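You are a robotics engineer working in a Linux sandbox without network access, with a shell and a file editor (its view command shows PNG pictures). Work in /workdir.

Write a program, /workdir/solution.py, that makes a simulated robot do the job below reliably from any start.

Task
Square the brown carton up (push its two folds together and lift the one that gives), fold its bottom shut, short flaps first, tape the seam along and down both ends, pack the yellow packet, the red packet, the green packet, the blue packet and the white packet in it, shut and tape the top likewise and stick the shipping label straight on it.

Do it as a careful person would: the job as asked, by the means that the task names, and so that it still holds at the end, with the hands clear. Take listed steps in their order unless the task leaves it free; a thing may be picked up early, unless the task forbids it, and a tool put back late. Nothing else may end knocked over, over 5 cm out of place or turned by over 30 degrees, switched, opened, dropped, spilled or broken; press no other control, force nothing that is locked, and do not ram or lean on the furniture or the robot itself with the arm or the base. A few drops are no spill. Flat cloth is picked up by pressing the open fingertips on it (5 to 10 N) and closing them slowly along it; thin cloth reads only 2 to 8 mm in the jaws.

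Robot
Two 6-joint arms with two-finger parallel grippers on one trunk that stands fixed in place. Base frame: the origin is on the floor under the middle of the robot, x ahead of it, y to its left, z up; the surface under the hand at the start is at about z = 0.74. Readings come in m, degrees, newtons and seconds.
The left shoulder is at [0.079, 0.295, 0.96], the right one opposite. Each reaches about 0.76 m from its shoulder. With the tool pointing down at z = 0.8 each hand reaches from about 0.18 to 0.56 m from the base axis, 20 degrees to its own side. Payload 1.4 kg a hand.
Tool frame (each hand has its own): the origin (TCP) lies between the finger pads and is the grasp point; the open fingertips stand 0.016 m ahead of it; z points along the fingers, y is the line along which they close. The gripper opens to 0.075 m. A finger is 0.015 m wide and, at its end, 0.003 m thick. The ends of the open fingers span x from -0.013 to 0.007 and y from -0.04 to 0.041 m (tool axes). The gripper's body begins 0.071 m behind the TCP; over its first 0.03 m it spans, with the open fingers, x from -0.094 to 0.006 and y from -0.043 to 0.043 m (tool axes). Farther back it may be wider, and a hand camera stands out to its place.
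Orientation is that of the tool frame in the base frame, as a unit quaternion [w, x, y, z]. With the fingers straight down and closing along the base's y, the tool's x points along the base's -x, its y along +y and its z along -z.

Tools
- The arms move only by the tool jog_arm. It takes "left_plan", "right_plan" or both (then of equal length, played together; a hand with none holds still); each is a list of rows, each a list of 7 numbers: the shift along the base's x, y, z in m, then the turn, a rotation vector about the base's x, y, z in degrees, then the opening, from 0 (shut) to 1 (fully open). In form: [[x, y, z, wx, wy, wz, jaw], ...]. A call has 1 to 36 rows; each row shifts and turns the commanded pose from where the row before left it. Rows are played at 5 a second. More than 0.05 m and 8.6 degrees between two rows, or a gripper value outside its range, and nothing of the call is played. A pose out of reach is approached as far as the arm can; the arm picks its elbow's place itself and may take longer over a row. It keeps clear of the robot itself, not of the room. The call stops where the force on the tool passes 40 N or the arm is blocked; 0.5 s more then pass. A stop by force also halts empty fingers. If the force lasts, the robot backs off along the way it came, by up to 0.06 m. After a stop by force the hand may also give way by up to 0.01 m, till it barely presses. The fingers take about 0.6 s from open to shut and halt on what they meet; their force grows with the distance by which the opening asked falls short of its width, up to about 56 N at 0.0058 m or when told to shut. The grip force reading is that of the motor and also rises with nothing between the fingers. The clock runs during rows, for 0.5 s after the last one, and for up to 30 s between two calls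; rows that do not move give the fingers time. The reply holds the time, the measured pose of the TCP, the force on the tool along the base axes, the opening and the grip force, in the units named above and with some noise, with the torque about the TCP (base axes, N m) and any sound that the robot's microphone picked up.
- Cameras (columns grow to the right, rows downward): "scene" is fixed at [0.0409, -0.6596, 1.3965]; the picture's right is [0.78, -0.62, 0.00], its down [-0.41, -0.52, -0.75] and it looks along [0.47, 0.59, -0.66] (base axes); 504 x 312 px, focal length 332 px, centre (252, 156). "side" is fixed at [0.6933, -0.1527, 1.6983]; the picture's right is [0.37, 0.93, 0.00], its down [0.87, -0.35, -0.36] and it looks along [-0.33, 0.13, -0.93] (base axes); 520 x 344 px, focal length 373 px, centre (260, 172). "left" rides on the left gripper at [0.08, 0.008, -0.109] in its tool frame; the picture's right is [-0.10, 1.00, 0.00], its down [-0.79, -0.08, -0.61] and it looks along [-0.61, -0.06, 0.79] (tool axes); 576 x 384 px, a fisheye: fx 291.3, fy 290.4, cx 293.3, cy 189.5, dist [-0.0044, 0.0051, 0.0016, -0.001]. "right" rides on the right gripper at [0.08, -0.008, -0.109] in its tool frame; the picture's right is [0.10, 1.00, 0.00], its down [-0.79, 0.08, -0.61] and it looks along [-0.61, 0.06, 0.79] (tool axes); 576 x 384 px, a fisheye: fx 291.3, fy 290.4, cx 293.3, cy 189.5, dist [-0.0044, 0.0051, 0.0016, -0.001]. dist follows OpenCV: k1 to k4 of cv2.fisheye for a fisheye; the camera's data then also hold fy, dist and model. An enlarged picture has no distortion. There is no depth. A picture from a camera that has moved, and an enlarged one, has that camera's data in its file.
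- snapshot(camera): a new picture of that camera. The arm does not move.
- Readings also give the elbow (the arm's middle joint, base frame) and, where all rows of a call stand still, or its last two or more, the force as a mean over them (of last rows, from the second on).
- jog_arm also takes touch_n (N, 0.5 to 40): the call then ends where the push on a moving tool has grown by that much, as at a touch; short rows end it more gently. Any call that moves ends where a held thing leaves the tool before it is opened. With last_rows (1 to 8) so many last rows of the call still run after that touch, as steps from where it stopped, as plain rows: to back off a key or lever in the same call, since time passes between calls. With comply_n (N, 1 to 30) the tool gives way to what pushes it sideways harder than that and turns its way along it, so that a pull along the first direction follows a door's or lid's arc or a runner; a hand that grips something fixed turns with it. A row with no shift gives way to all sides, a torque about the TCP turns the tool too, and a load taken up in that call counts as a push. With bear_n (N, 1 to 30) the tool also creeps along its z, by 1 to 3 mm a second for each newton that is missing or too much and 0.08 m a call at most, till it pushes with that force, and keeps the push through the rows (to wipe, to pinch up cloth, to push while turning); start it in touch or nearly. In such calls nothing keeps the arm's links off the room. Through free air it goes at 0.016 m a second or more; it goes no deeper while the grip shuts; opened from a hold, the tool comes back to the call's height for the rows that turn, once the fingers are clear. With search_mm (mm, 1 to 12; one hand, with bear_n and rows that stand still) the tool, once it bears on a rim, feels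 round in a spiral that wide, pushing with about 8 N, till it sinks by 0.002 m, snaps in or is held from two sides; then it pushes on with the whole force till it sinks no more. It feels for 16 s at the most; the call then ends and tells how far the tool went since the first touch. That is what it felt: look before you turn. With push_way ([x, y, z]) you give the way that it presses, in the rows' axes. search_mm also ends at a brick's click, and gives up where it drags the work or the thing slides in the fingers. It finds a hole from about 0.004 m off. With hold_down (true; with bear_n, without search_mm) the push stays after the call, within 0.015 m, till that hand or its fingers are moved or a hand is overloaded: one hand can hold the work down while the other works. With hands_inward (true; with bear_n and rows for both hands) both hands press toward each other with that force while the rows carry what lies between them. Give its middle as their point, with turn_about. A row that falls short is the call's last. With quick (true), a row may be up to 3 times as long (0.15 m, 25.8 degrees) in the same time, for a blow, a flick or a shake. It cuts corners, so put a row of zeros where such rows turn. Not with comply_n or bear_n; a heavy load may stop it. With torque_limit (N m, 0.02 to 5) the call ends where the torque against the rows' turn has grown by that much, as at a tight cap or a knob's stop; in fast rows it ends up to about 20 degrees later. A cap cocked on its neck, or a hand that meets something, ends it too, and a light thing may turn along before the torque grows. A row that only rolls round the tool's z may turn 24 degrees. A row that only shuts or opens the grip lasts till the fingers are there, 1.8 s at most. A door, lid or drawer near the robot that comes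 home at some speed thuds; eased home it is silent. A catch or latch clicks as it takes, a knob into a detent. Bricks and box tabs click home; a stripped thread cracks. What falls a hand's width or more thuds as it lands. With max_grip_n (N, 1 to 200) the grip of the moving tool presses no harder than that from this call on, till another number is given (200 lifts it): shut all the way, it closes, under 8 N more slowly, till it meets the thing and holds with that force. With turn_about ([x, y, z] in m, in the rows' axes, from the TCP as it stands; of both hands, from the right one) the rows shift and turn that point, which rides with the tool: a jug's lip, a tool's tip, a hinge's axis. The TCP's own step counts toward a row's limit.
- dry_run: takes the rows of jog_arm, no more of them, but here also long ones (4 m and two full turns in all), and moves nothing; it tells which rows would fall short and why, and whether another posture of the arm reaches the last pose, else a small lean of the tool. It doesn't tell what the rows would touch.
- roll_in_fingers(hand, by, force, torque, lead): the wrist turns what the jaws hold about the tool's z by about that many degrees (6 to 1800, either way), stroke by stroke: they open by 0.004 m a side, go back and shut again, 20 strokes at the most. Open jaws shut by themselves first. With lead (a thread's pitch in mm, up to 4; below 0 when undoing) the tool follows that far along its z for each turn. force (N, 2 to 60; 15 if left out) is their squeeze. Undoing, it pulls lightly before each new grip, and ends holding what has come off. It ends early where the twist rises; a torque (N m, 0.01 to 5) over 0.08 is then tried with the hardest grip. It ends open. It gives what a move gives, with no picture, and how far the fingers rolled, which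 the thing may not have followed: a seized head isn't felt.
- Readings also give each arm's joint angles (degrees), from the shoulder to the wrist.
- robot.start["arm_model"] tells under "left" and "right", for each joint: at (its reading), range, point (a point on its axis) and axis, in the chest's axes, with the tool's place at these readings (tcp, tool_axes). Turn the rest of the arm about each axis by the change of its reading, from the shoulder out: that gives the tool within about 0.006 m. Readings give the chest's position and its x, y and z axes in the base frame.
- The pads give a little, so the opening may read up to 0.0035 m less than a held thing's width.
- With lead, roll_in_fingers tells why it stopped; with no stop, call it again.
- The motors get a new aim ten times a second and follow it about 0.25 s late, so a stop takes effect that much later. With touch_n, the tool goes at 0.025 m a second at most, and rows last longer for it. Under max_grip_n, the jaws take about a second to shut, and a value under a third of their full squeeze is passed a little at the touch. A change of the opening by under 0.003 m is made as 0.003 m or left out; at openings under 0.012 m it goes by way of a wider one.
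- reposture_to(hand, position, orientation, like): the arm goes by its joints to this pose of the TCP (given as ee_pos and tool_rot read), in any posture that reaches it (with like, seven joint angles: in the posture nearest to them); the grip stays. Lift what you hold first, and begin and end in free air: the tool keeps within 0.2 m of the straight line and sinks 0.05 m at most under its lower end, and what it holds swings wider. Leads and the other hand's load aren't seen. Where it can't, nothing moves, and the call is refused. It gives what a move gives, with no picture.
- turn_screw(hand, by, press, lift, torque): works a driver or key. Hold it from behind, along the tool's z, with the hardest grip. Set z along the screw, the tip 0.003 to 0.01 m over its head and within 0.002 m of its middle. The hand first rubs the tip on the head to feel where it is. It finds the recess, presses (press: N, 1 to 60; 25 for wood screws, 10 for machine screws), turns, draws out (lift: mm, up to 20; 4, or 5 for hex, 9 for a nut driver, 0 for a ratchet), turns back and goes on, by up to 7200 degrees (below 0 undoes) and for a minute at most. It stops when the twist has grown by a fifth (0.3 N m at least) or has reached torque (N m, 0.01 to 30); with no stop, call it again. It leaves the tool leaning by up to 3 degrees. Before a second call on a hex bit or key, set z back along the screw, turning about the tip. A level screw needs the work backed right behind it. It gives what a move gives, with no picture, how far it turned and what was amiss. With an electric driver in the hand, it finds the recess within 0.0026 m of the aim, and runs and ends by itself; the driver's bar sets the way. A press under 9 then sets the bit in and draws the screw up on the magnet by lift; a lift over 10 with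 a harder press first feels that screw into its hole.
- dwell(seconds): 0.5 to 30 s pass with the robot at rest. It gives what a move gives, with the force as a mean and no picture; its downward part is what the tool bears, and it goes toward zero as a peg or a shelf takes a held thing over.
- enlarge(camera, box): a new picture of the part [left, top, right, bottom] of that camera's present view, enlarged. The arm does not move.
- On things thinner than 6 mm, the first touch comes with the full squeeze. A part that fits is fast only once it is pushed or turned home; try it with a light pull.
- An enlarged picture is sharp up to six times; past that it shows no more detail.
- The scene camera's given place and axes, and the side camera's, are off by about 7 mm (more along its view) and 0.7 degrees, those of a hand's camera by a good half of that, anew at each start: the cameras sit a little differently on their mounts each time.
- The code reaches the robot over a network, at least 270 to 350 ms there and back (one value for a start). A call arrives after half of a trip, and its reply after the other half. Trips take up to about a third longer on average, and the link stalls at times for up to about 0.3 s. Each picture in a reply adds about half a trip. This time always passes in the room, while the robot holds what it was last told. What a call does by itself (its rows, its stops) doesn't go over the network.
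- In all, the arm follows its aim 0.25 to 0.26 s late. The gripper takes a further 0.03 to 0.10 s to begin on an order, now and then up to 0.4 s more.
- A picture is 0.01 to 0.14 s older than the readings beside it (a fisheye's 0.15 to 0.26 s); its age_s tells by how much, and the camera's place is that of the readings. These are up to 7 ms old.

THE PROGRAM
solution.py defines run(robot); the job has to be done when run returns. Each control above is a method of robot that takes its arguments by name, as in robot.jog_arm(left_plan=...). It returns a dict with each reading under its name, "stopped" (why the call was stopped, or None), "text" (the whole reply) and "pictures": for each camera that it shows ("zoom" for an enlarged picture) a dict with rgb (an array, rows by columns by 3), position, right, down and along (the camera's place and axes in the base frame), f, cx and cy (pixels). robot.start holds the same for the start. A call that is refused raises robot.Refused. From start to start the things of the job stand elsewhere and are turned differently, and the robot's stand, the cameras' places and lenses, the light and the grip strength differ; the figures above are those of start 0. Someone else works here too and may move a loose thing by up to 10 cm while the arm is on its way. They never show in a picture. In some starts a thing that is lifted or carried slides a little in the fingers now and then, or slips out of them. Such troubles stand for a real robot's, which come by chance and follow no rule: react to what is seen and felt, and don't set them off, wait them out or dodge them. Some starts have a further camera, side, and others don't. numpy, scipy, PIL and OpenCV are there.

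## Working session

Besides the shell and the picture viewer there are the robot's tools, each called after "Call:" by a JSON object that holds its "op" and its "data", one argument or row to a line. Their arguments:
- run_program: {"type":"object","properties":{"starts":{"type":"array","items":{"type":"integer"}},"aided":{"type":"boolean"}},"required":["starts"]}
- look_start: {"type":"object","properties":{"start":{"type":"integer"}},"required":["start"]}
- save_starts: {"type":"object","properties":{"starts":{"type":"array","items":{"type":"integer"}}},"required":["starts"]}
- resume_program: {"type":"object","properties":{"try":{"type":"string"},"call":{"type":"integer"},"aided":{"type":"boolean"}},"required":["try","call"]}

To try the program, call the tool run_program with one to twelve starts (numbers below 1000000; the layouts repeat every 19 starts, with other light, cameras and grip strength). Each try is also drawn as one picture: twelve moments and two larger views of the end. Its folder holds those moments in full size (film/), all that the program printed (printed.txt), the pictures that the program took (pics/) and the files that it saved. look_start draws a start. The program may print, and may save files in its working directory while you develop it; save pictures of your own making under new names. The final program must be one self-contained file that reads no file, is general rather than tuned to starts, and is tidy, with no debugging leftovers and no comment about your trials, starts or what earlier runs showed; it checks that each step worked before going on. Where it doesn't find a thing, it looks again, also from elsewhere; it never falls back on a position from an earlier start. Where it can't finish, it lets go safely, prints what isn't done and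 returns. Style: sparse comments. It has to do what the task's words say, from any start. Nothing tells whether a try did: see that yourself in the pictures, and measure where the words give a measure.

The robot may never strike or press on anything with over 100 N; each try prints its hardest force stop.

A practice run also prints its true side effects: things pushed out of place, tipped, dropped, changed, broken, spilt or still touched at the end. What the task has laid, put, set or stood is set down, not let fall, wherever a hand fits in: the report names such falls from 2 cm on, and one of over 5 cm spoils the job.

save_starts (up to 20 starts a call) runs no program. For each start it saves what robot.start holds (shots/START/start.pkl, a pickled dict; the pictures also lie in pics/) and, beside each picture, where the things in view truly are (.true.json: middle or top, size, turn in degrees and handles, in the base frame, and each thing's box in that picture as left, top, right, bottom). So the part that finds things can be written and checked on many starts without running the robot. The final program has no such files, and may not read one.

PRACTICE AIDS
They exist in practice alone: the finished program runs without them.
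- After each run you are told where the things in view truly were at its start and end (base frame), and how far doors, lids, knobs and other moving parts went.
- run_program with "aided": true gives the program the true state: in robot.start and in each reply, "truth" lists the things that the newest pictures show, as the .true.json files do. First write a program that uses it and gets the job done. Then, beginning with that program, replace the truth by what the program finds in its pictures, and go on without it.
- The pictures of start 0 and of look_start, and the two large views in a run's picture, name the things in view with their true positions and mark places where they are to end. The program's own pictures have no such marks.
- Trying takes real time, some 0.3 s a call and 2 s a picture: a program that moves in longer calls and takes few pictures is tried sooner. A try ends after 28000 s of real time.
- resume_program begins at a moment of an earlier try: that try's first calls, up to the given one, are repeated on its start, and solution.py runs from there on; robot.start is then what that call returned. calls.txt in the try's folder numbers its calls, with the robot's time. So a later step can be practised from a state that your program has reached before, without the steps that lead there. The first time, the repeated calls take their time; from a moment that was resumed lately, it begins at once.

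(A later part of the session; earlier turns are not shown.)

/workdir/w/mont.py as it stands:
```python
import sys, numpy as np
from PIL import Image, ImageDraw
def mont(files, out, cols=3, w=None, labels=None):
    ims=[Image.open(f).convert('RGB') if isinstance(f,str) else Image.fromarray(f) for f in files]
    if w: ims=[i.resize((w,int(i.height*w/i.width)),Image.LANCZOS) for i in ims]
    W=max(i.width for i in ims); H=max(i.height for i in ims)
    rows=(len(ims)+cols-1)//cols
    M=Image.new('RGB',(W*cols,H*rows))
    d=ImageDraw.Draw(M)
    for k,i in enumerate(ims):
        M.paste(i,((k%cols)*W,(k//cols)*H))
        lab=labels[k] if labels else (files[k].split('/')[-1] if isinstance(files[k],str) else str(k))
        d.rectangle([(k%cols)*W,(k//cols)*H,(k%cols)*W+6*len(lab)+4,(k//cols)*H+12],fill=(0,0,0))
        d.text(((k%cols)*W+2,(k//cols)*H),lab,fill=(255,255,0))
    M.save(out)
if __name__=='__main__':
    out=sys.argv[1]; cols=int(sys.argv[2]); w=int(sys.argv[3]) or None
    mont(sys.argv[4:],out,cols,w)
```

View /workdir/w/a.png

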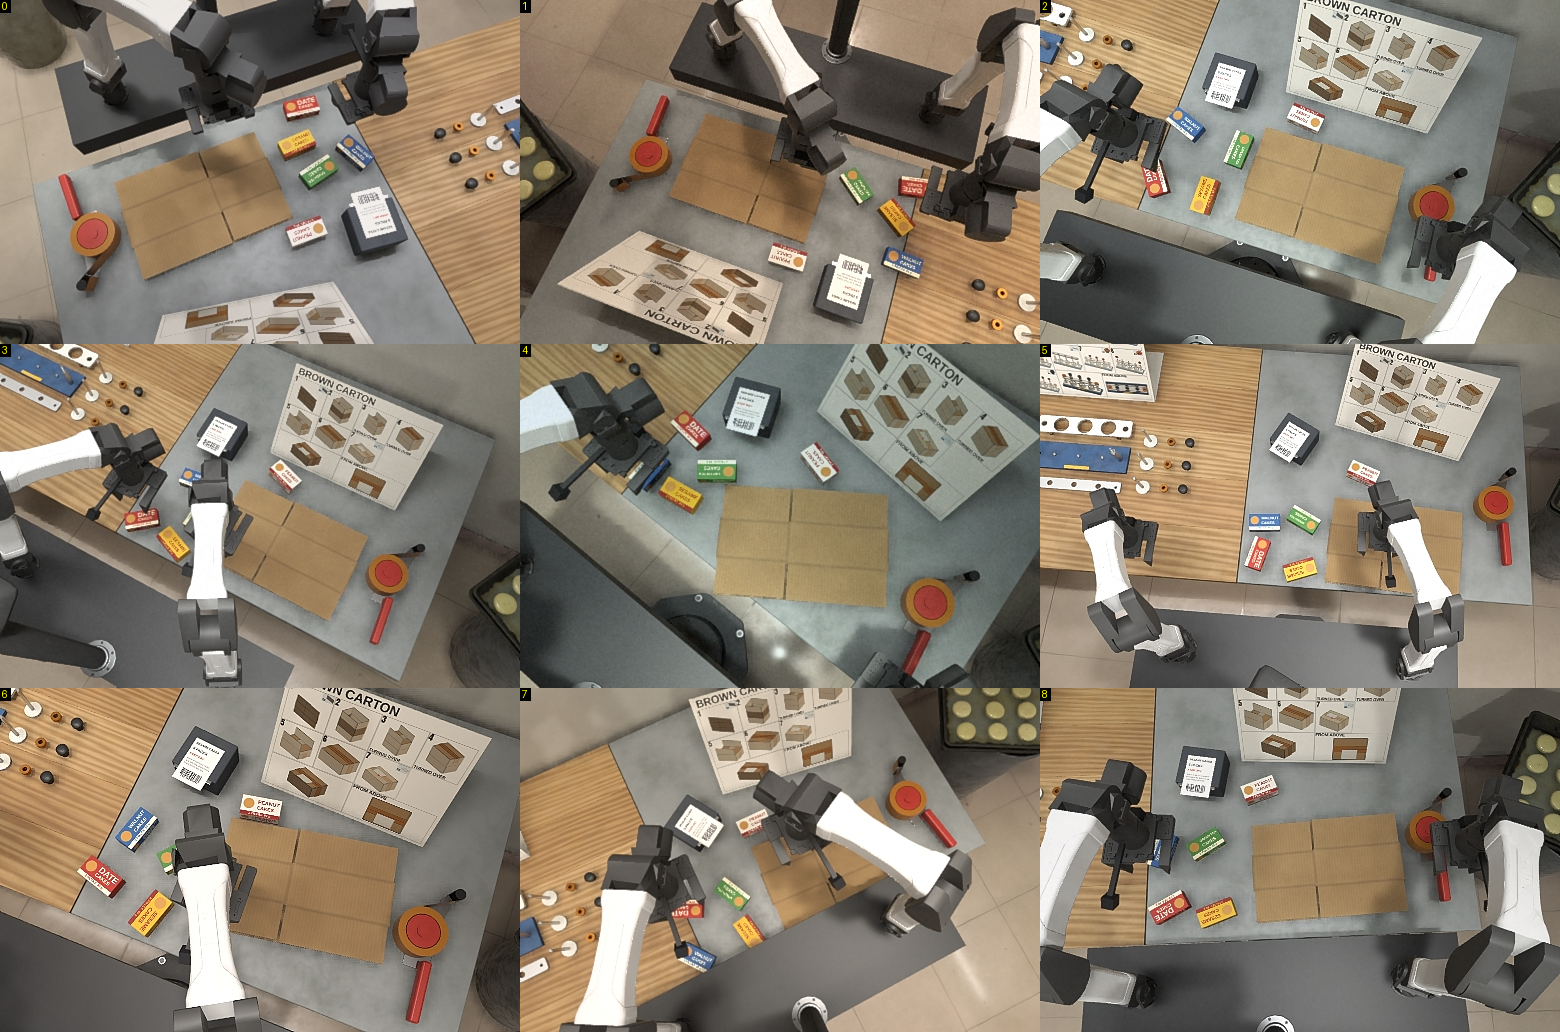

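View /workdir/w/c.png

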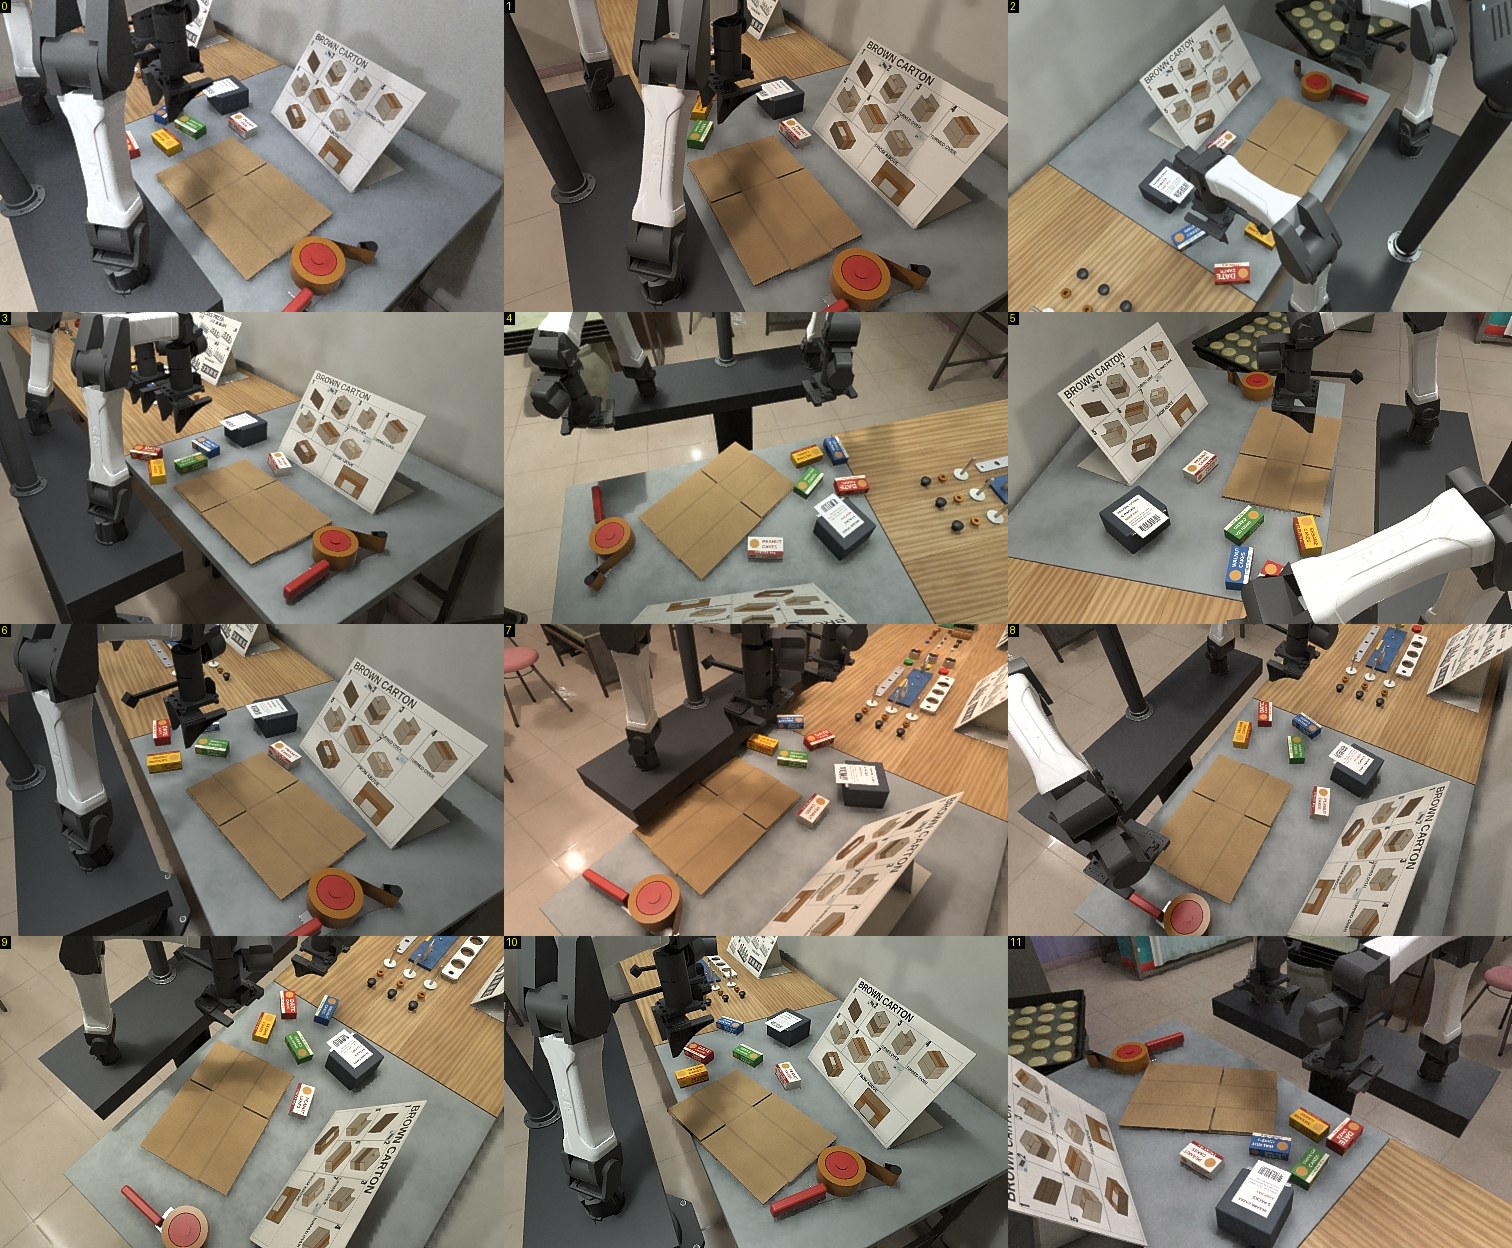

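```bash
cd /workdir; python3 -c "
import json,pickle,numpy as np
for s in range(19):
    T={}
    for c in ['scene','side','left','right']:
        for t in json.load(open(f'shots/{s}/pics/000_{c}.true.json'))['things']: T[t['name']]=t
    d=pickle.load(open(f'shots/{s}/start.pkl','rb'))
    print(s,'L',d['left_ee_pos'],'R',d['right_ee_pos'],'chest',d['chest position'],'scene',d['pictures']['scene']['position'], list(d['pictures']))
    print('   ',' | '.join('%s %s %s'%(n.replace(' packet','').replace('brown ',''),t.get('centre'),t.get('yaw')) for n,t in T.items() if 'yaw' in t and 'centre' in t), T['brown carton']['size'], T.get('brown carton inside',{}).get('size'))
    if s==0: print(list(T))
    for n in T:
        if 'carton' not in n and 'packet' not in n and 'label' not in n: print('      ',T[n])
"
cat > solution.py <<'E'
import numpy as np
def run(robot):
    print([m for m in dir(robot) if not m.startswith('_')])
    for box in ([265,25,450,195],[280,30,370,110],[340,50,440,150],[270,80,380,190],[280,220,390,312],[195,65,265,125]):
        r=robot.enlarge(camera='scene',box=box)
        print(r['text'][:300], r['pictures'].keys(), r['pictures']['zoom']['rgb'].shape)
    for box in ([40,160,140,310],[330,175,420,265],[60,240,120,305]):
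        r=robot.enlarge(camera='side',box=box)
    print({k:v for k,v in r['pictures']['zoom'].items() if k!='rgb'})
    r=robot.enlarge(camera='right',box=[0,30,130,230])
    print({k:v for k,v in r['pictures']['zoom'].items() if k!='rgb'}, r['pictures']['zoom']['rgb'].shape)
    print(r['text'])
E
```

```text
0 L [0.3314, 0.2183, 0.9555] R [0.2624, -0.0809, 1.0073] chest [0.0001, 0.0001, 0.96] scene [ 0.0409 -0.6596  1.3965] ['scene', 'right', 'left', 'side']
    carton [0.377, -0.099, 0.742] -89.0 | yellow [0.328, 0.108, 0.757] 93.0 | red [0.227, 0.166, 0.757] 83.0 | green [0.424, 0.13, 0.757] -78.0 | blue [0.408, 0.246, 0.757] 23.0 | white [0.558, 0.033, 0.757] -92.0 | shipping label [0.582, 0.194, 0.815] -97.0 | label feeder [0.608, 0.191, 0.777] -97.0 [0.24, 0.101, 0.004] [0.228, 0.158]
['brown carton', 'yellow packet', 'brown carton inside', 'red packet', 'green packet', 'blue packet', 'white packet', 'shipping label', 'brown carton left bottom flap', 'brown carton front bottom flap', 'brown carton left wall', 'brown carton back bottom flap', 'brown carton left top flap', 'label feeder', 'brown carton front top flap', 'brown carton back wall']
1 L [0.3116, 0.3342, 1.0078] R [0.2735, 0.016, 0.9564] chest [0.0, -0.0, 0.9598] scene [ 0.0471 -0.6455  1.4279] ['scene', 'right', 'left', 'side']
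    carton [0.355, -0.03, 0.742] -90.0 | yellow [0.341, 0.302, 0.757] -126.0 | red [0.24, 0.337, 0.757] -79.0 | green [0.291, 0.174, 0.757] 50.0 | blue [0.453, 0.346, 0.757] 87.0 | white [0.54, 0.055, 0.757] -88.0 | shipping label [0.55, 0.215, 0.815] -90.0 [0.24, 0.101, 0.004] [0.228, 0.158]
2 L [0.3163, 0.2382, 0.9757] R [0.2818, -0.4302, 0.9563] chest [0.0, 0.0, 0.9599] scene [0.0184 0.5678 1.8967] ['scene', 'right', 'left', 'side']
    carton [0.405, -0.08, 0.742] -90.0 | yellow [0.305, 0.13, 0.757] 0.0 | red [0.31, 0.275, 0.757] 36.0 | green [0.452, 0.084, 0.757] 176.0 | blue [0.477, 0.249, 0.757] -111.0 | white [0.594, -0.065, 0.757] 83.0 | shipping label [0.6, 0.165, 0.815] -90.0 | red tape gun [0.418, -0.467, 0.769] 4.0 | label feeder [0.626, 0.165, 0.777] -90.0 [0.24, 0.101, 0.004] [0.228, 0.158]
       {'name': 'red tape gun', 'centre': [0.418, -0.467, 0.769], 'size': [0.307, 0.125, 0.058], 'yaw': 4.0, 'tilt': 0, 'foot_top_z': [0.74, 0.798], 'handles': [[0.326, -0.491, 0.769]], 'box': [202, 66, 291, 287]}
3 L [0.3158, 0.1086, 0.9563] R [0.3009, -0.1439, 1.0016] chest [-0.0001, 0.0001, 0.96] scene [-0.1203 -1.0591  1.4989] ['scene', 'right', 'left', 'side']
    carton [0.455, -0.18, 0.742] -90.0 | yellow [0.308, 0.021, 0.757] -112.0 | red [0.329, 0.141, 0.757] -51.0 | green [0.418, -0.001, 0.757] 178.0 | blue [0.511, 0.062, 0.757] -84.0 | white [0.648, -0.167, 0.757] -111.0 | shipping label [0.65, 0.065, 0.815] -90.0 [0.24, 0.101, 0.004] [0.228, 0.158]
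4 L [0.3366, 0.208, 0.9557] R [0.2814, -0.4256, 0.9538] chest [0.0, 0.0001, 0.9602] scene [ 1.0191 -0.167   1.5714] ['scene', 'right', 'left', 'side']
    carton [0.446, -0.067, 0.742] -57.0 | yellow [0.403, 0.17, 0.757] -82.0 | red [0.551, 0.263, 0.757] -97.0 | green [0.506, 0.14, 0.757] 127.0 | blue [0.406, 0.273, 0.757] -180.0 | white [0.679, -0.049, 0.757] 74.0 | shipping label [0.661, 0.161, 0.815] -68.0 | red tape gun [0.518, -0.46, 0.769] 7.0 [0.24, 0.101, 0.004] [0.228, 0.158]
       {'name': 'red tape gun', 'centre': [0.518, -0.46, 0.769], 'size': [0.307, 0.125, 0.058], 'yaw': 7.0, 'tilt': 0, 'foot_top_z': [0.74, 0.798], 'handles': [[0.427, -0.489, 0.769]], 'box': [220, 139, 302, 289]}
5 L [0.2733, 0.4414, 0.9546] R [0.3426, -0.1968, 0.9556] chest [0.0, -0.0002, 0.9598] scene [0.2979 0.6333 1.6027] ['scene', 'right', 'left', 'side']
    carton [0.415, -0.193, 0.742] -93.0 | yellow [0.315, 0.009, 0.757] 111.0 | red [0.354, 0.14, 0.757] 165.0 | green [0.471, 0.009, 0.757] 63.0 | blue [0.453, 0.129, 0.757] -85.0 | white [0.639, -0.169, 0.757] -111.0 | shipping label [0.706, 0.071, 0.815] -119.0 [0.24, 0.101, 0.004] [0.228, 0.158]
6 L [0.2721, 0.4428, 0.9551] R [0.3062, -0.1334, 0.9557] chest [0.0001, 0.0, 0.96] scene [ 0.1576 -0.7798  1.4405] ['scene', 'right', 'left', 'side']
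    carton [0.452, -0.197, 0.742] -81.0 | yellow [0.281, 0.019, 0.757] 164.0 | red [0.317, 0.161, 0.757] -106.0 | green [0.43, 0.013, 0.757] -40.0 | blue [0.451, 0.133, 0.757] -14.0 | white [0.605, -0.12, 0.757] -80.0 | shipping label [0.638, 0.049, 0.815] -97.0 | black pommel [0.493, 0.398, 0.754] 180.0 | guide bush [0.493, 0.46, 0.749] -90.0 | plunger [0.493, 0.53, 0.786] -90.0 [0.24, 0.101, 0.004] [0.228, 0.158]
       {'name': 'black pommel', 'centre': [0.493, 0.398, 0.754], 'size': [0.03, 0.03, 0.029], 'yaw': 180.0, 'tilt': 0, 'foot_top_z': [0.74, 0.769], 'box': [525, 214, 540, 232]}
       {'name': 'guide bush', 'centre': [0.493, 0.46, 0.749], 'size': [0.026, 0.026, 0.019], 'yaw': -90.0, 'tilt': 0, 'foot_top_z': [0.74, 0.759], 'box': [541, 217, 552, 230]}
       {'name': 'plunger', 'centre': [0.493, 0.53, 0.786], 'size': [0.044, 0.044, 0.092], 'yaw': -90.0, 'tilt': 0, 'foot_top_z': [0.74, 0.832], 'box': [549, 212, 582, 256]}
7 L [0.3055, 0.1354, 0.995] R [0.2957, -0.1553, 1.0161] chest [-0.0002, 0.0001, 0.9599] scene [ 0.6949 -0.6479  1.4574] ['scene', 'right', 'left', 'side']
    carton [0.281, -0.166, 0.742] -94.0 | yellow [0.199, 0.052, 0.757] 10.0 | red [0.342, 0.185, 0.757] 63.0 | green [0.321, 0.049, 0.757] 26.0 | blue [0.206, 0.214, 0.757] -143.0 | white [0.481, -0.099, 0.757] -91.0 | shipping label [0.53, 0.044, 0.815] -59.0 | label feeder [0.552, 0.058, 0.777] -59.0 [0.24, 0.101, 0.004] [0.228, 0.158]
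8 L [0.3164, 0.2392, 0.9936] R [0.2933, -0.4031, 0.9527] chest [0.0001, 0.0001, 0.96] scene [ 0.6548 -0.4845  1.5949] ['scene', 'right', 'left', 'side']
    carton [0.35, -0.063, 0.742] -88.0 | yellow [0.24, 0.153, 0.757] 110.0 | red [0.259, 0.277, 0.757] 118.0 | green [0.428, 0.183, 0.757] -59.0 | blue [0.415, 0.299, 0.757] 162.0 | white [0.58, 0.033, 0.757] -71.0 | shipping label [0.604, 0.192, 0.815] -100.0 | red tape gun [0.397, -0.432, 0.769] 0.0 [0.24, 0.101, 0.004] [0.228, 0.158]
       {'name': 'red tape gun', 'centre': [0.397, -0.432, 0.769], 'size': [0.307, 0.125, 0.058], 'yaw': 0.0, 'tilt': 0, 'foot_top_z': [0.74, 0.798], 'handles': [[0.303, -0.449, 0.769]], 'box': [211, 10, 311, 250]}
9 L [0.3224, 0.2312, 0.9554] R [0.2675, -0.0676, 0.9969] chest [-0.0, -0.0001, 0.96] scene [ 0.6803 -0.4315  1.6376] ['scene', 'right', 'left', 'side']
    carton [0.348, -0.108, 0.742] -79.0 | yellow [0.282, 0.106, 0.757] -69.0 | red [0.283, 0.23, 0.757] -49.0 | green [0.412, 0.115, 0.757] 154.0 | blue [0.394, 0.293, 0.757] -76.0 | white [0.529, -0.028, 0.757] -70.0 | shipping label [0.544, 0.173, 0.815] -101.0 | label feeder [0.569, 0.168, 0.777] -101.0 [0.24, 0.101, 0.004] [0.228, 0.158]
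10 L [0.3463, 0.1931, 0.9553] R [0.2666, -0.0635, 1.0137] chest [-0.0001, -0.0001, 0.9599] scene [ 0.1882 -0.6871  1.42  ] ['scene', 'right', 'left', 'side']
    carton [0.392, -0.066, 0.742] -72.0 | yellow [0.336, 0.105, 0.757] -1.0 | red [0.393, 0.21, 0.757] -61.0 | green [0.54, 0.125, 0.757] 115.0 | blue [0.556, 0.329, 0.757] 123.0 | white [0.61, -0.027, 0.757] -96.0 | shipping label [0.709, 0.185, 0.815] -72.0 [0.24, 0.101, 0.004] [0.228, 0.158]
11 L [0.3395, 0.2047, 0.9563] R [0.2667, -0.0693, 1.0055] chest [-0.0, -0.0001, 0.96] scene [0.9196 0.4621 1.4401] ['scene', 'right', 'left', 'side']
    carton [0.386, -0.099, 0.742] -52.0 | yellow [0.337, 0.125, 0.757] -91.0 | red [0.309, 0.215, 0.757] 1.0 | green [0.448, 0.207, 0.757] -173.0 | blue [0.463, 0.1, 0.757] -59.0 | white [0.601, 0.008, 0.757] -82.0 | shipping label [0.59, 0.187, 0.815] -75.0 | label feeder [0.616, 0.194, 0.777] -75.0 [0.24, 0.101, 0.004] [0.228, 0.158]
12 L [0.3093, 0.2493, 1.0108] R [0.2716, -0.0429, 0.9558] chest [-0.0, 0.0001, 0.9598] scene [ 0.2726 -0.5914  1.6157] ['scene', 'right', 'left', 'side']
    carton [0.331, -0.113, 0.742] -69.0 | yellow [0.237, 0.094, 0.757] -118.0 | red [0.251, 0.258, 0.757] -127.0 | green [0.382, 0.134, 0.757] -98.0 | blue [0.445, 0.248, 0.757] -7.0 | white [0.458, 0.118, 0.757] -93.0 | shipping label [0.6, 0.171, 0.815] -116.0 [0.24, 0.101, 0.004] [0.228, 0.158]
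13 L [0.2881, 0.1689, 1.0267] R [0.2624, -0.0753, 0.9779] chest [0.0001, -0.0001, 0.9602] scene [-0.0117 -0.6846  1.3941] ['scene', 'right', 'left', 'side']
    carton [0.36, -0.137, 0.742] -99.0 | yellow [0.298, 0.08, 0.757] -147.0 | red [0.28, 0.185, 0.757] -19.0 | green [0.424, 0.063, 0.757] -55.0 | blue [0.51, 0.239, 0.757] 91.0 | white [0.578, -0.065, 0.757] -101.0 | shipping label [0.54, 0.11, 0.815] -94.0 [0.24, 0.101, 0.004] [0.228, 0.158]
14 L [0.3611, 0.1655, 0.956] R [0.306, -0.1346, 0.9555] chest [-0.0, 0.0001, 0.9601] scene [ 0.2074 -0.7981  1.4504] ['scene', 'right', 'left', 'side']
    carton [0.366, -0.123, 0.742] -99.0 | yellow [0.327, 0.085, 0.757] 3.0 | red [0.303, 0.182, 0.757] 53.0 | green [0.449, 0.051, 0.757] 174.0 | blue [0.423, 0.161, 0.757] -93.0 | white [0.573, -0.182, 0.757] 64.0 | shipping label [0.63, 0.108, 0.815] -70.0 [0.24, 0.101, 0.004] [0.228, 0.158]
15 L [0.2869, 0.4172, 0.9793] R [0.2936, -0.1599, 0.9892] chest [-0.0, -0.0001, 0.96] scene [ 0.0696 -0.8572  1.4714] ['scene', 'right', 'left', 'side']
    carton [0.329, -0.232, 0.742] -90.0 | yellow [0.262, -0.025, 0.757] -30.0 | red [0.251, 0.091, 0.757] 23.0 | green [0.4, -0.004, 0.757] 168.0 | blue [0.362, 0.136, 0.757] -102.0 | white [0.517, -0.177, 0.757] 84.0 | shipping label [0.577, 0.002, 0.815] -72.0 | guide bush [0.443, 0.41, 0.749] -90.0 | plunger [0.443, 0.48, 0.786] -90.0 | black pommel [0.443, 0.348, 0.754] 180.0 [0.24, 0.101, 0.004] [0.228, 0.158]
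       {'name': 'guide bush', 'centre': [0.443, 0.41, 0.749], 'size': [0.026, 0.026, 0.019], 'yaw': -90.0, 'tilt': 0, 'foot_top_z': [0.74, 0.759], 'box': [552, 176, 563, 190]}
       {'name': 'plunger', 'centre': [0.443, 0.48, 0.786], 'size': [0.044, 0.044, 0.092], 'yaw': -90.0, 'tilt': 0, 'foot_top_z': [0.74, 0.832], 'box': [564, 172, 596, 207]}
       {'name': 'black pommel', 'centre': [0.443, 0.348, 0.754], 'size': [0.03, 0.03, 0.029], 'yaw': 180.0, 'tilt': 0, 'foot_top_z': [0.74, 0.769], 'box': [535, 175, 550, 191]}
16 L [0.301, 0.1455, 1.0078] R [0.3113, -0.1217, 0.9561] chest [0.0001, 0.0001, 0.96] scene [ 0.1331 -1.0465  1.7542] ['scene', 'right', 'left', 'side']
    carton [0.301, -0.116, 0.742] -65.0 | yellow [0.259, 0.123, 0.757] -2.0 | red [0.226, 0.236, 0.757] -145.0 | green [0.46, 0.092, 0.757] 57.0 | blue [0.396, 0.19, 0.757] -5.0 | white [0.518, -0.087, 0.757] -99.0 | shipping label [0.571, 0.088, 0.815] -75.0 [0.24, 0.101, 0.004] [0.228, 0.158]
17 L [0.3259, 0.2261, 0.9971] R [0.2729, -0.0132, 0.9567] chest [-0.0001, -0.0001, 0.96] scene [ 0.113  -0.6933  1.3475] ['scene', 'right', 'left', 'side']
    carton [0.349, -0.051, 0.742] -87.0 | yellow [0.306, 0.162, 0.757] 61.0 | red [0.373, 0.295, 0.757] -109.0 | green [0.449, 0.156, 0.757] 49.0 | blue [0.499, 0.285, 0.757] 161.0 | white [0.55, 0.057, 0.757] -98.0 | shipping label [0.622, 0.228, 0.815] -95.0 [0.24, 0.101, 0.004] [0.228, 0.158]
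18 L [0.3534, 0.485, 0.9542] R [0.2872, -0.1688, 1.0109] chest [0.0, -0.0001, 0.96] scene [-0.0029 -0.7128  1.4584] ['scene', 'right', 'left', 'side']
    carton [0.505, -0.23, 0.742] -90.0 | yellow [0.405, -0.02, 0.757] 0.0 | red [0.377, 0.146, 0.757] -15.0 | green [0.555, -0.051, 0.757] -146.0 | blue [0.58, 0.108, 0.757] -74.0 | white [0.69, -0.145, 0.757] -88.0 | shipping label [0.7, 0.015, 0.815] -90.0 | plunger [0.673, 0.48, 0.786] -90.0 | guide bush [0.593, 0.41, 0.749] -90.0 | black pommel [0.593, 0.348, 0.754] 180.0 [0.24, 0.101, 0.004] [0.228, 0.158]
       {'name': 'plunger', 'centre': [0.673, 0.48, 0.786], 'size': [0.044, 0.044, 0.092], 'yaw': -90.0, 'tilt': 0, 'foot_top_z': [0.74, 0.832], 'box': [514, 241, 544, 280]}
       {'name': 'guide bush', 'centre': [0.593, 0.41, 0.749], 'size': [0.026, 0.026, 0.019], 'yaw': -90.0, 'tilt': 0, 'foot_top_z': [0.74, 0.759], 'box': [519, 225, 530, 237]}
       {'name': 'black pommel', 'centre': [0.593, 0.348, 0.754], 'size': [0.03, 0.03, 0.029], 'yaw': 180.0, 'tilt': 0, 'foot_top_z': [0.74, 0.769], 'box': [501, 224, 516, 241]}
```

Call:
{"op": "run_program", "data": {
  "starts": [0],
  "aided": true
}}

```text
start 0: the program ran to its end; ended at 5 s after 10 calls; force stops 0; side effects: none; picture: runs/002_start0/film.png
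truly, at the start (base frame, m): brown carton middle [0.377, -0.099, 0.742], turned -89.0 degrees; yellow packet middle [0.328, 0.108, 0.757], turned 93.0 degrees; brown carton inside top [0.332, -0.1, 0.828], turned -89.0 degrees; red packet middle [0.227, 0.166, 0.757], turned 83.0 degrees; green packet middle [0.424, 0.13, 0.757], turned -78.0 degrees; blue packet middle [0.408, 0.246, 0.757], turned 23.0 degrees; white packet middle [0.558, 0.033, 0.757], turned -92.0 degrees; shipping label middle [0.582, 0.194, 0.815], turned -97.0 degrees; brown carton left bottom flap middle [0.286, -0.066, 0.749], turned to 0.0 degrees (shut 90.0, open 0.0); brown carton front bottom flap middle [0.283, -0.101, 0.742], turned to 0.0 degrees (shut 90.0, open 0.0); brown carton left wall middle [0.376, -0.064, 0.749], turned to 2.0 degrees (shut 90.0, open 0.0); brown carton back bottom flap middle [0.286, -0.271, 0.752], turned to 0.0 degrees (shut 90.0, open 0.0); brown carton left top flap middle [0.466, -0.062, 0.749], turned to 0.0 degrees (shut 90.0, open 0.0); label feeder middle [0.608, 0.191, 0.777], turned -97.0 degrees; brown carton front top flap middle [0.471, -0.097, 0.742], turned to 0.0 degrees (shut 90.0, open 0.0); brown carton back wall middle [0.38, -0.269, 0.752], turned to 178.0 degrees (shut 90.0, open 0.0)
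truly, at the end (base frame, m): brown carton middle [0.377, -0.099, 0.742], turned -89.0 degrees; yellow packet middle [0.328, 0.108, 0.757], turned 93.0 degrees; brown carton inside top [0.332, -0.1, 0.828], turned -89.0 degrees; red packet middle [0.227, 0.166, 0.757], turned 83.0 degrees; green packet middle [0.424, 0.13, 0.757], turned -78.0 degrees; blue packet middle [0.408, 0.246, 0.757], turned 23.0 degrees; white packet middle [0.558, 0.033, 0.757], turned -92.0 degrees; shipping label middle [0.582, 0.194, 0.815], turned -97.0 degrees; brown carton left bottom flap middle [0.286, -0.066, 0.749], turned to 0.0 degrees (shut 90.0, open 0.0); brown carton front bottom flap middle [0.283, -0.101, 0.742], turned to 0.0 degrees (shut 90.0, open 0.0); brown carton left wall middle [0.376, -0.064, 0.749], turned to 2.0 degrees (shut 90.0, open 0.0); brown carton back bottom flap middle [0.286, -0.271, 0.752], turned to 0.0 degrees (shut 90.0, open 0.0); brown carton left top flap middle [0.466, -0.062, 0.749], turned to 0.0 degrees (shut 90.0, open 0.0); label feeder middle [0.608, 0.191, 0.777], turned -97.0 degrees; brown carton front top flap middle [0.471, -0.097, 0.742], turned to 0.0 degrees (shut 90.0, open 0.0); brown carton back wall middle [0.38, -0.269, 0.752], turned to 178.0 degrees (shut 90.0, open 0.0)
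truly, parts that move: brown carton left bottom flap turns from 90 (shut) to 0 (open) degrees: 0 at the start, 0 to 0 on the way, 0 at the end; brown carton front bottom flap turns from 90 (shut) to 0 (open) degrees: 0 at the start, 0 to 0 on the way, 0 at the end; brown carton left wall turns from 90 (shut) to 0 (open) degrees: 2 at the start, 2 to 2 on the way, 2 at the end; brown carton back bottom flap turns from 90 (shut) to 0 (open) degrees: 0 at the start, 0 to 0 on the way, 0 at the end; brown carton left top flap turns from 90 (shut) to 0 (open) degrees: 0 at the start, 0 to 0 on the way, 0 at the end; brown carton front top flap turns from 90 (shut) to 0 (open) degrees: 0 at the start, 0 to 0 on the way, 0 at the end; brown carton back wall turns from 90 (shut) to 0 (open) degrees: 178 at the start, 178 to 178 on the way, 178 at the end
['Refused', 'start']
1.83 times; it has an f, cx and cy of its own dict_keys(['zoom']) (312, 504, 3)
3.90 times; it has an f, cx and cy of its own dict_keys(['zoom']) (312, 504, 3)
3.12 times; it has an f, cx and cy of its own dict_keys(['zoom']) (312, 504, 3)
2.84 times; it has an f, cx and cy of its own dict_keys(['zoom']) (312, 504, 3)
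3.39 times; it has an f, cx and cy of its own dict_keys(['zoom']) (312, 504, 3)
5.20 times; it has an f, cx and cy of its own dict_keys(['zoom']) (312, 504, 3)
{'position': array([ 0.6933, -0.1527,  1.6983]), 'right': array([0.3713, 0.9285, 0.    ]), 'down': array([ 0.8661, -0.3463, -0.3604]), 'along': array([-0.3346,  0.1338, -0.9328]), 'f': 1974.9, 'cx': 1159.7, 'cy': -359.9, 'age_s': 0.074}
{'position': array([ 0.1817, -0.0896,  1.1169]), 'right': array([-0.1042,  0.9946,  0.001 ]), 'down': array([0.7817, 0.0813, 0.6183]), 'along': array([ 0.6149,  0.0652, -0.7859]), 'f': 243.5, 'cx': 522.0, 'cy': 522.0, 'age_s': 0.196} (576, 576, 3)
0.84 times; it has an f, cx and cy of its own
```

```bash
cd /workdir; ls -R runs/002_start0; cat runs/002_start0/calls.txt; python3 w/mont.py w/a.png 3 0 runs/002_start0/pics/*zoom*.png
```

```text
runs/002_start0:
calls.txt
film
film.png
pics
printed.txt
solution.py

runs/002_start0/film:
00_0s.png
01_0s.png
02_0s.png
03_0s.png
04_0s.png
05_0s.png
06_5s.png
07_5s.png
08_5s.png
09_5s.png
10_5s.png
11_5s.png

runs/002_start0/pics:
000_left.json
000_left.png
000_right.json
000_right.png
000_scene.json
000_scene.png
000_side.json
000_side.png
001_zoom.json
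001_zoom.png
002_zoom.json
002_zoom.png
003_zoom.json
003_zoom.png
004_zoom.json
004_zoom.png
005_zoom.json
005_zoom.png
006_zoom.json
006_zoom.png
007_zoom.json
007_zoom.png
008_zoom.json
008_zoom.png
009_zoom.json
009_zoom.png
010_zoom.json
010_zoom.png
1 0.2 s enlarge
2 0.7 s enlarge
3 1.2 s enlarge
4 1.8 s enlarge
5 2.2 s enlarge
6 2.8 s enlarge
7 3.3 s enlarge
8 3.8 s enlarge
9 4.3 s enlarge
10 4.9 s enlarge
```

View /workdir/w/a.png

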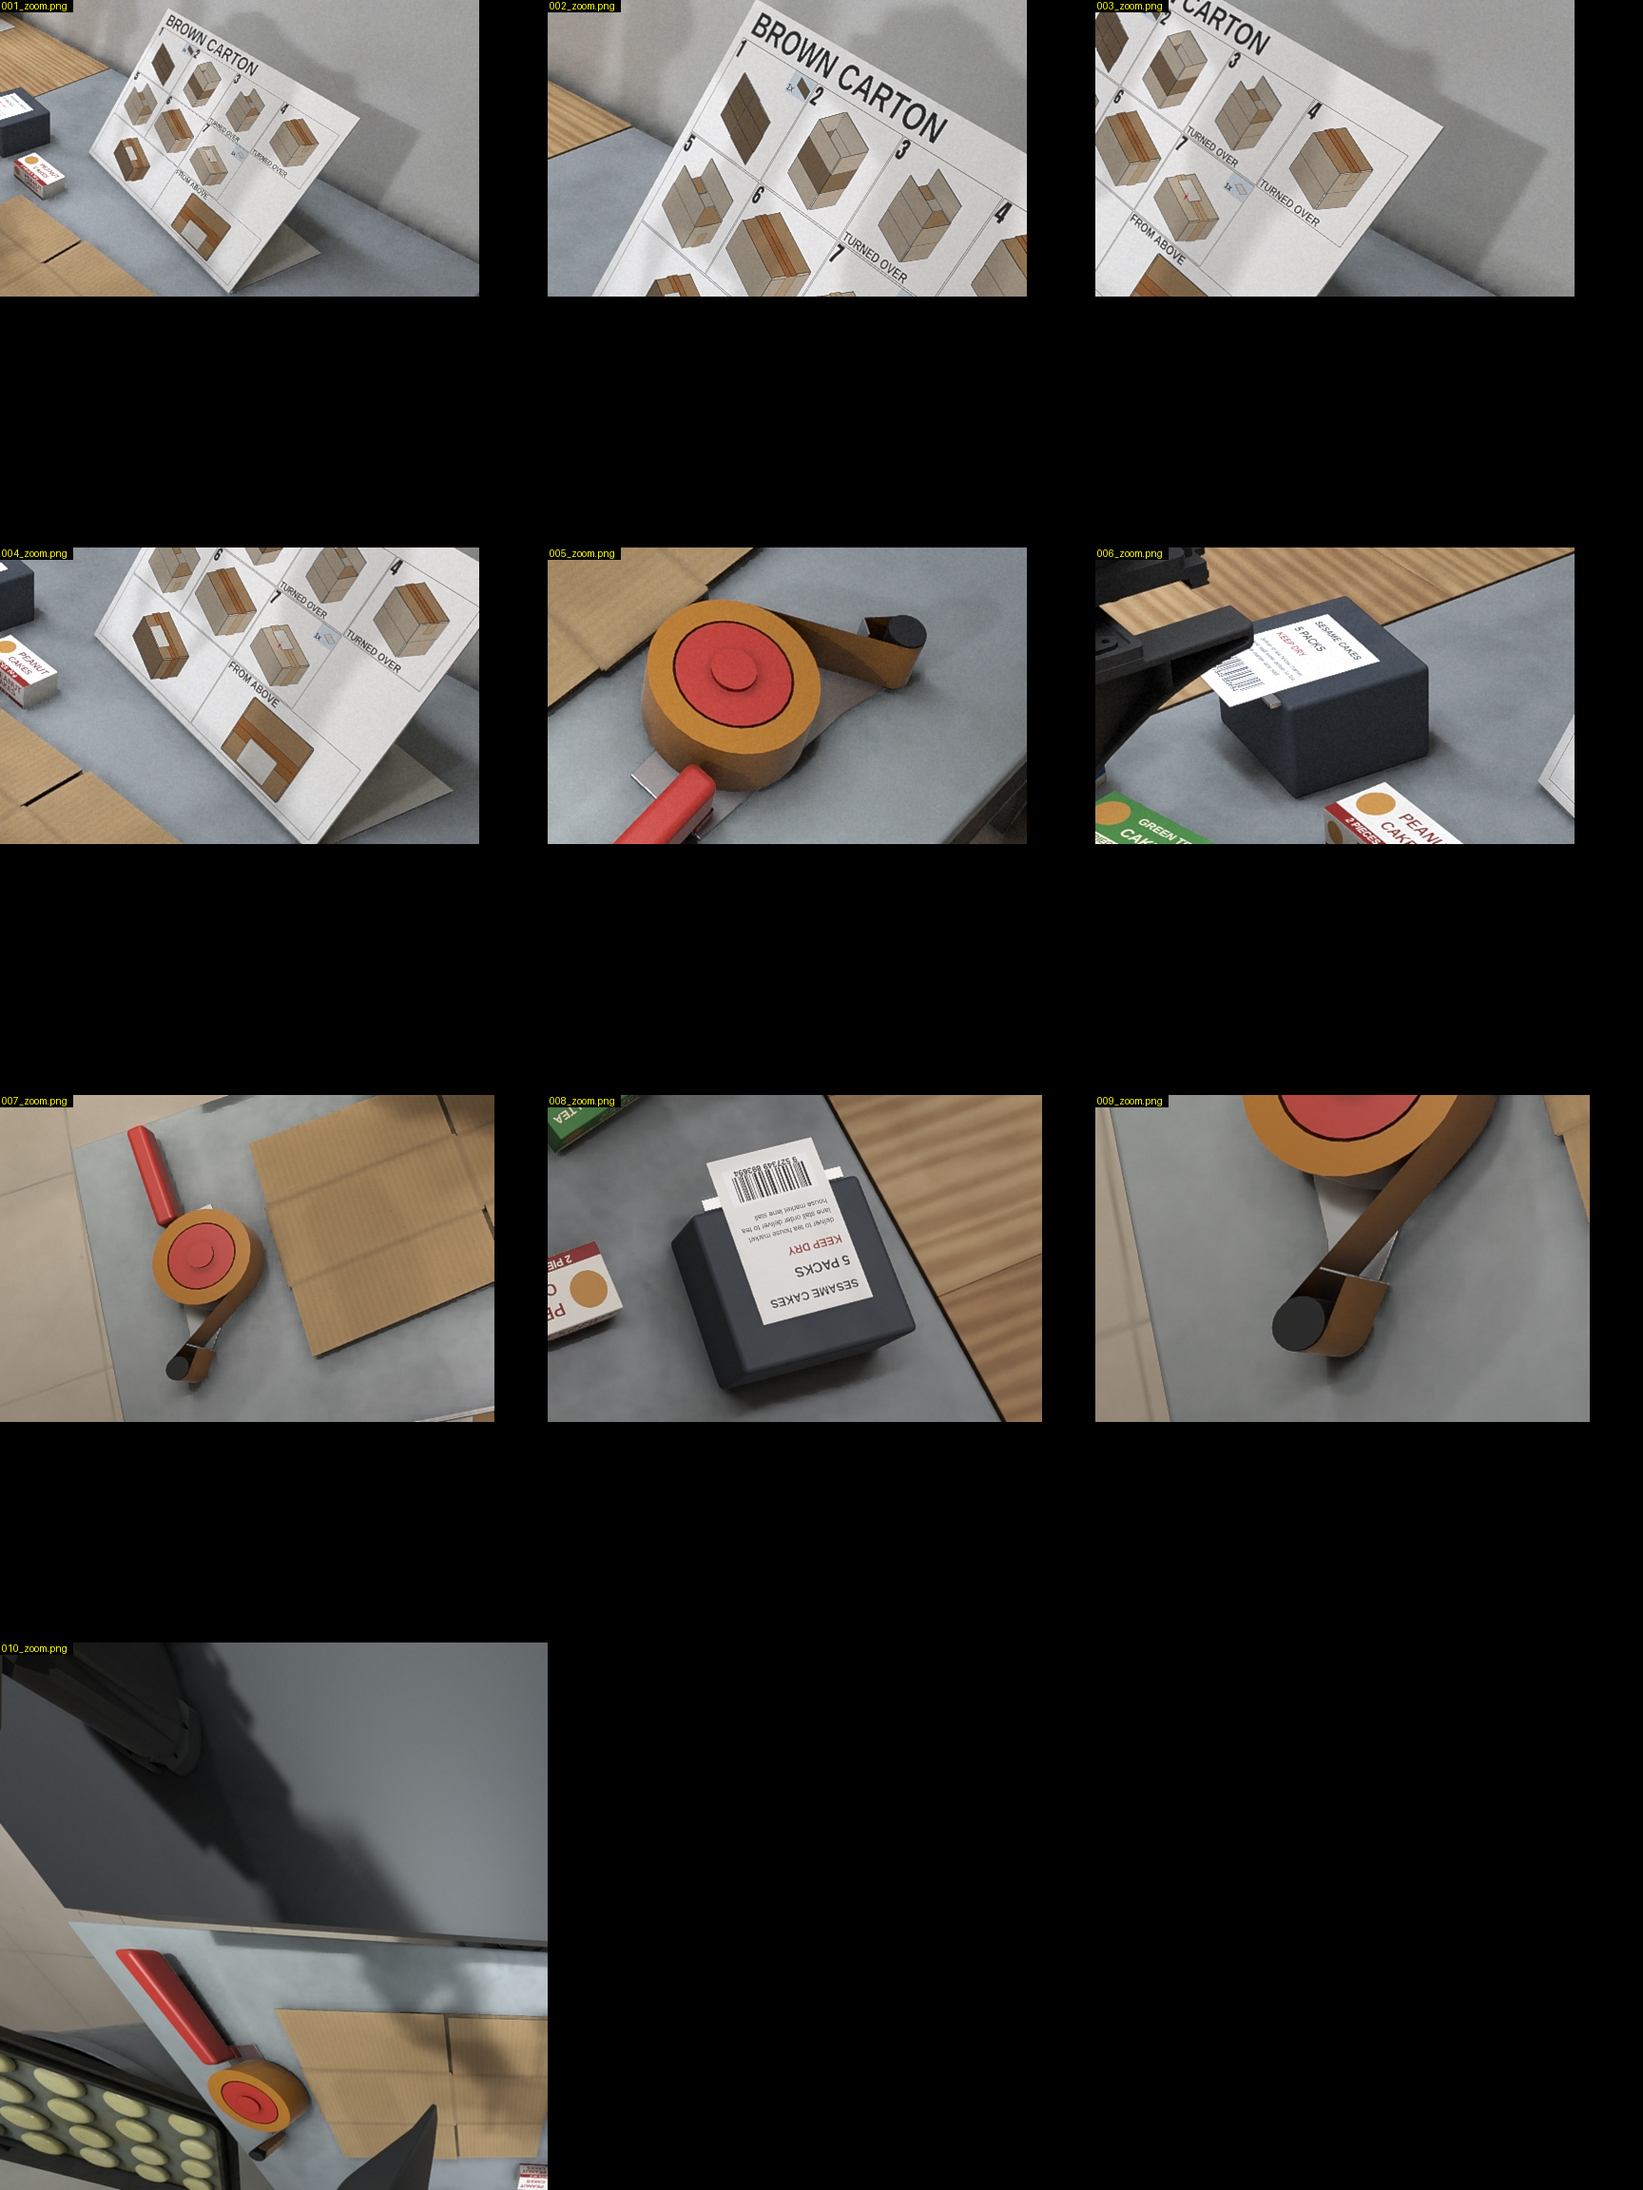

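View /workdir/runs/002_start0/film.png

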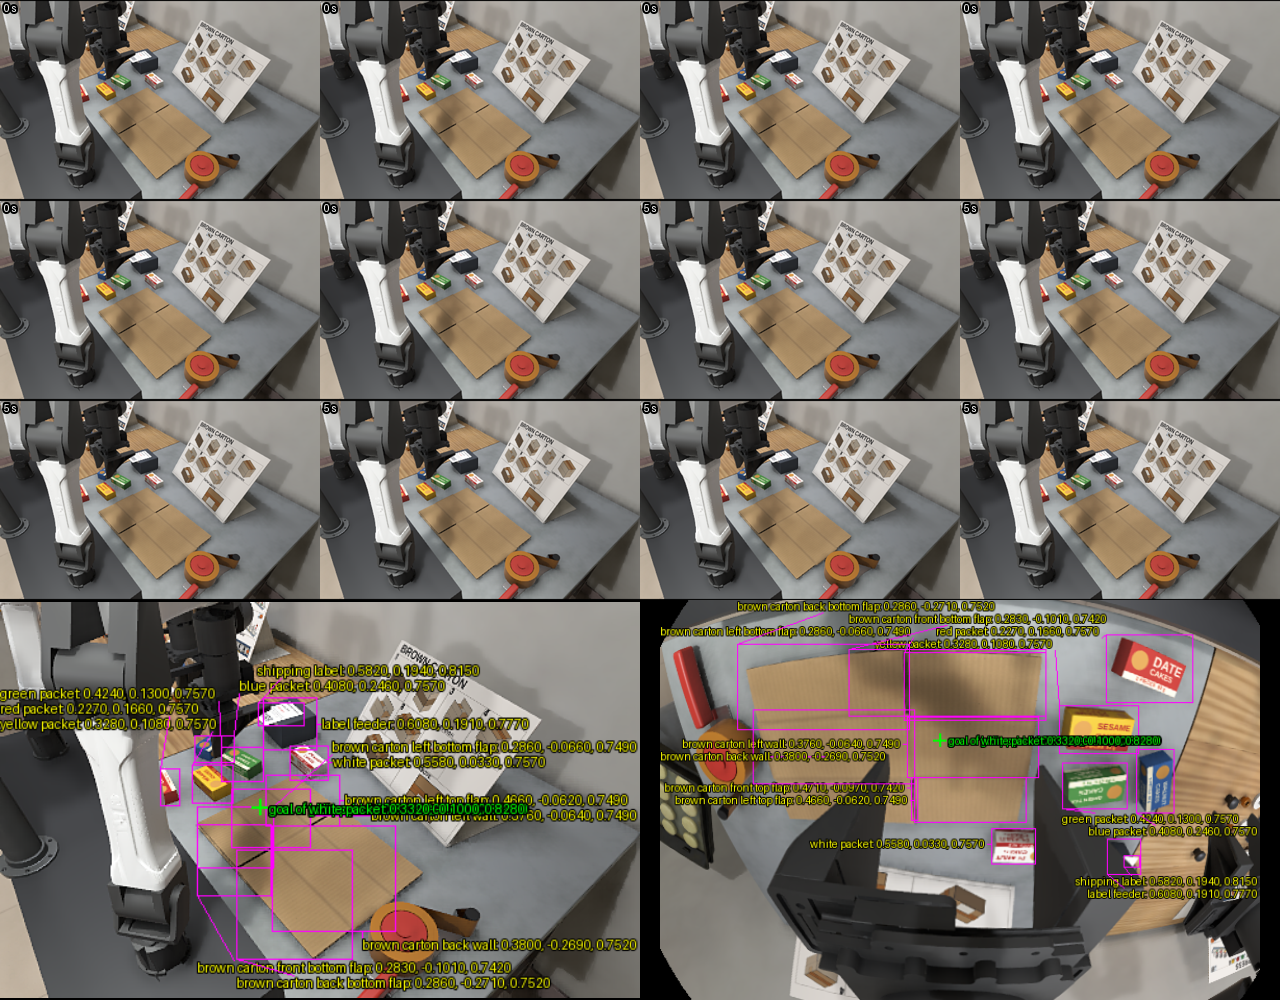

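```bash
cd /workdir; cat > solution.py <<'E'
import numpy as np, time, os, sys
def run(robot):
    print(os.getcwd(), os.listdir('.'), sys.version, os.cpu_count())
    print(os.path.exists('/workdir/w/mont.py'))
    print(robot.start.keys())
    t=time.time()
    r=robot.jog_arm(left_plan=[[0,0.02,0.01,0,0,0,1]]*5,right_plan=[[0,-0.02,0.0,0,0,0,1]]*5)
    print(time.time()-t, r.keys(), r['pictures'].keys()); print(r['text']); t=time.time()
    r=robot.jog_arm(right_plan=[[0,0.002,0.0,0,0,0,1]]*36)
    print(time.time()-t, r['pictures'].keys(), r['time_s']); t=time.time()
    r=robot.jog_arm(right_plan=[[0,0.002,0.0,0,0,0,1]]*1)
    print(time.time()-t, r['pictures'].keys(), r['time_s']); t=time.time()
    r=robot.dwell(seconds=1)
    print(time.time()-t, r['pictures'].keys(), r['time_s']); print(r['text']); t=time.time()
    r=robot.snapshot(camera='right')
    print(time.time()-t, r.keys(), r['pictures'].keys()); print(r['text']); t=time.time()
    r=robot.snapshot(camera='scene')
    print(time.time()-t, r.keys(), r['pictures'].keys()); print(r['truth']); t=time.time()
    r=robot.dry_run(right_plan=[[0.5,0,0,0,0,0,1]])
    print(time.time()-t, r.keys()); print(r['text']); t=time.time()
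    r=robot.dry_run(right_plan=[[0.05,0,0,0,0,0,1]])
    print(time.time()-t, r.keys()); print(r['text']); t=time.time()
E
```

```text
(no output)
```

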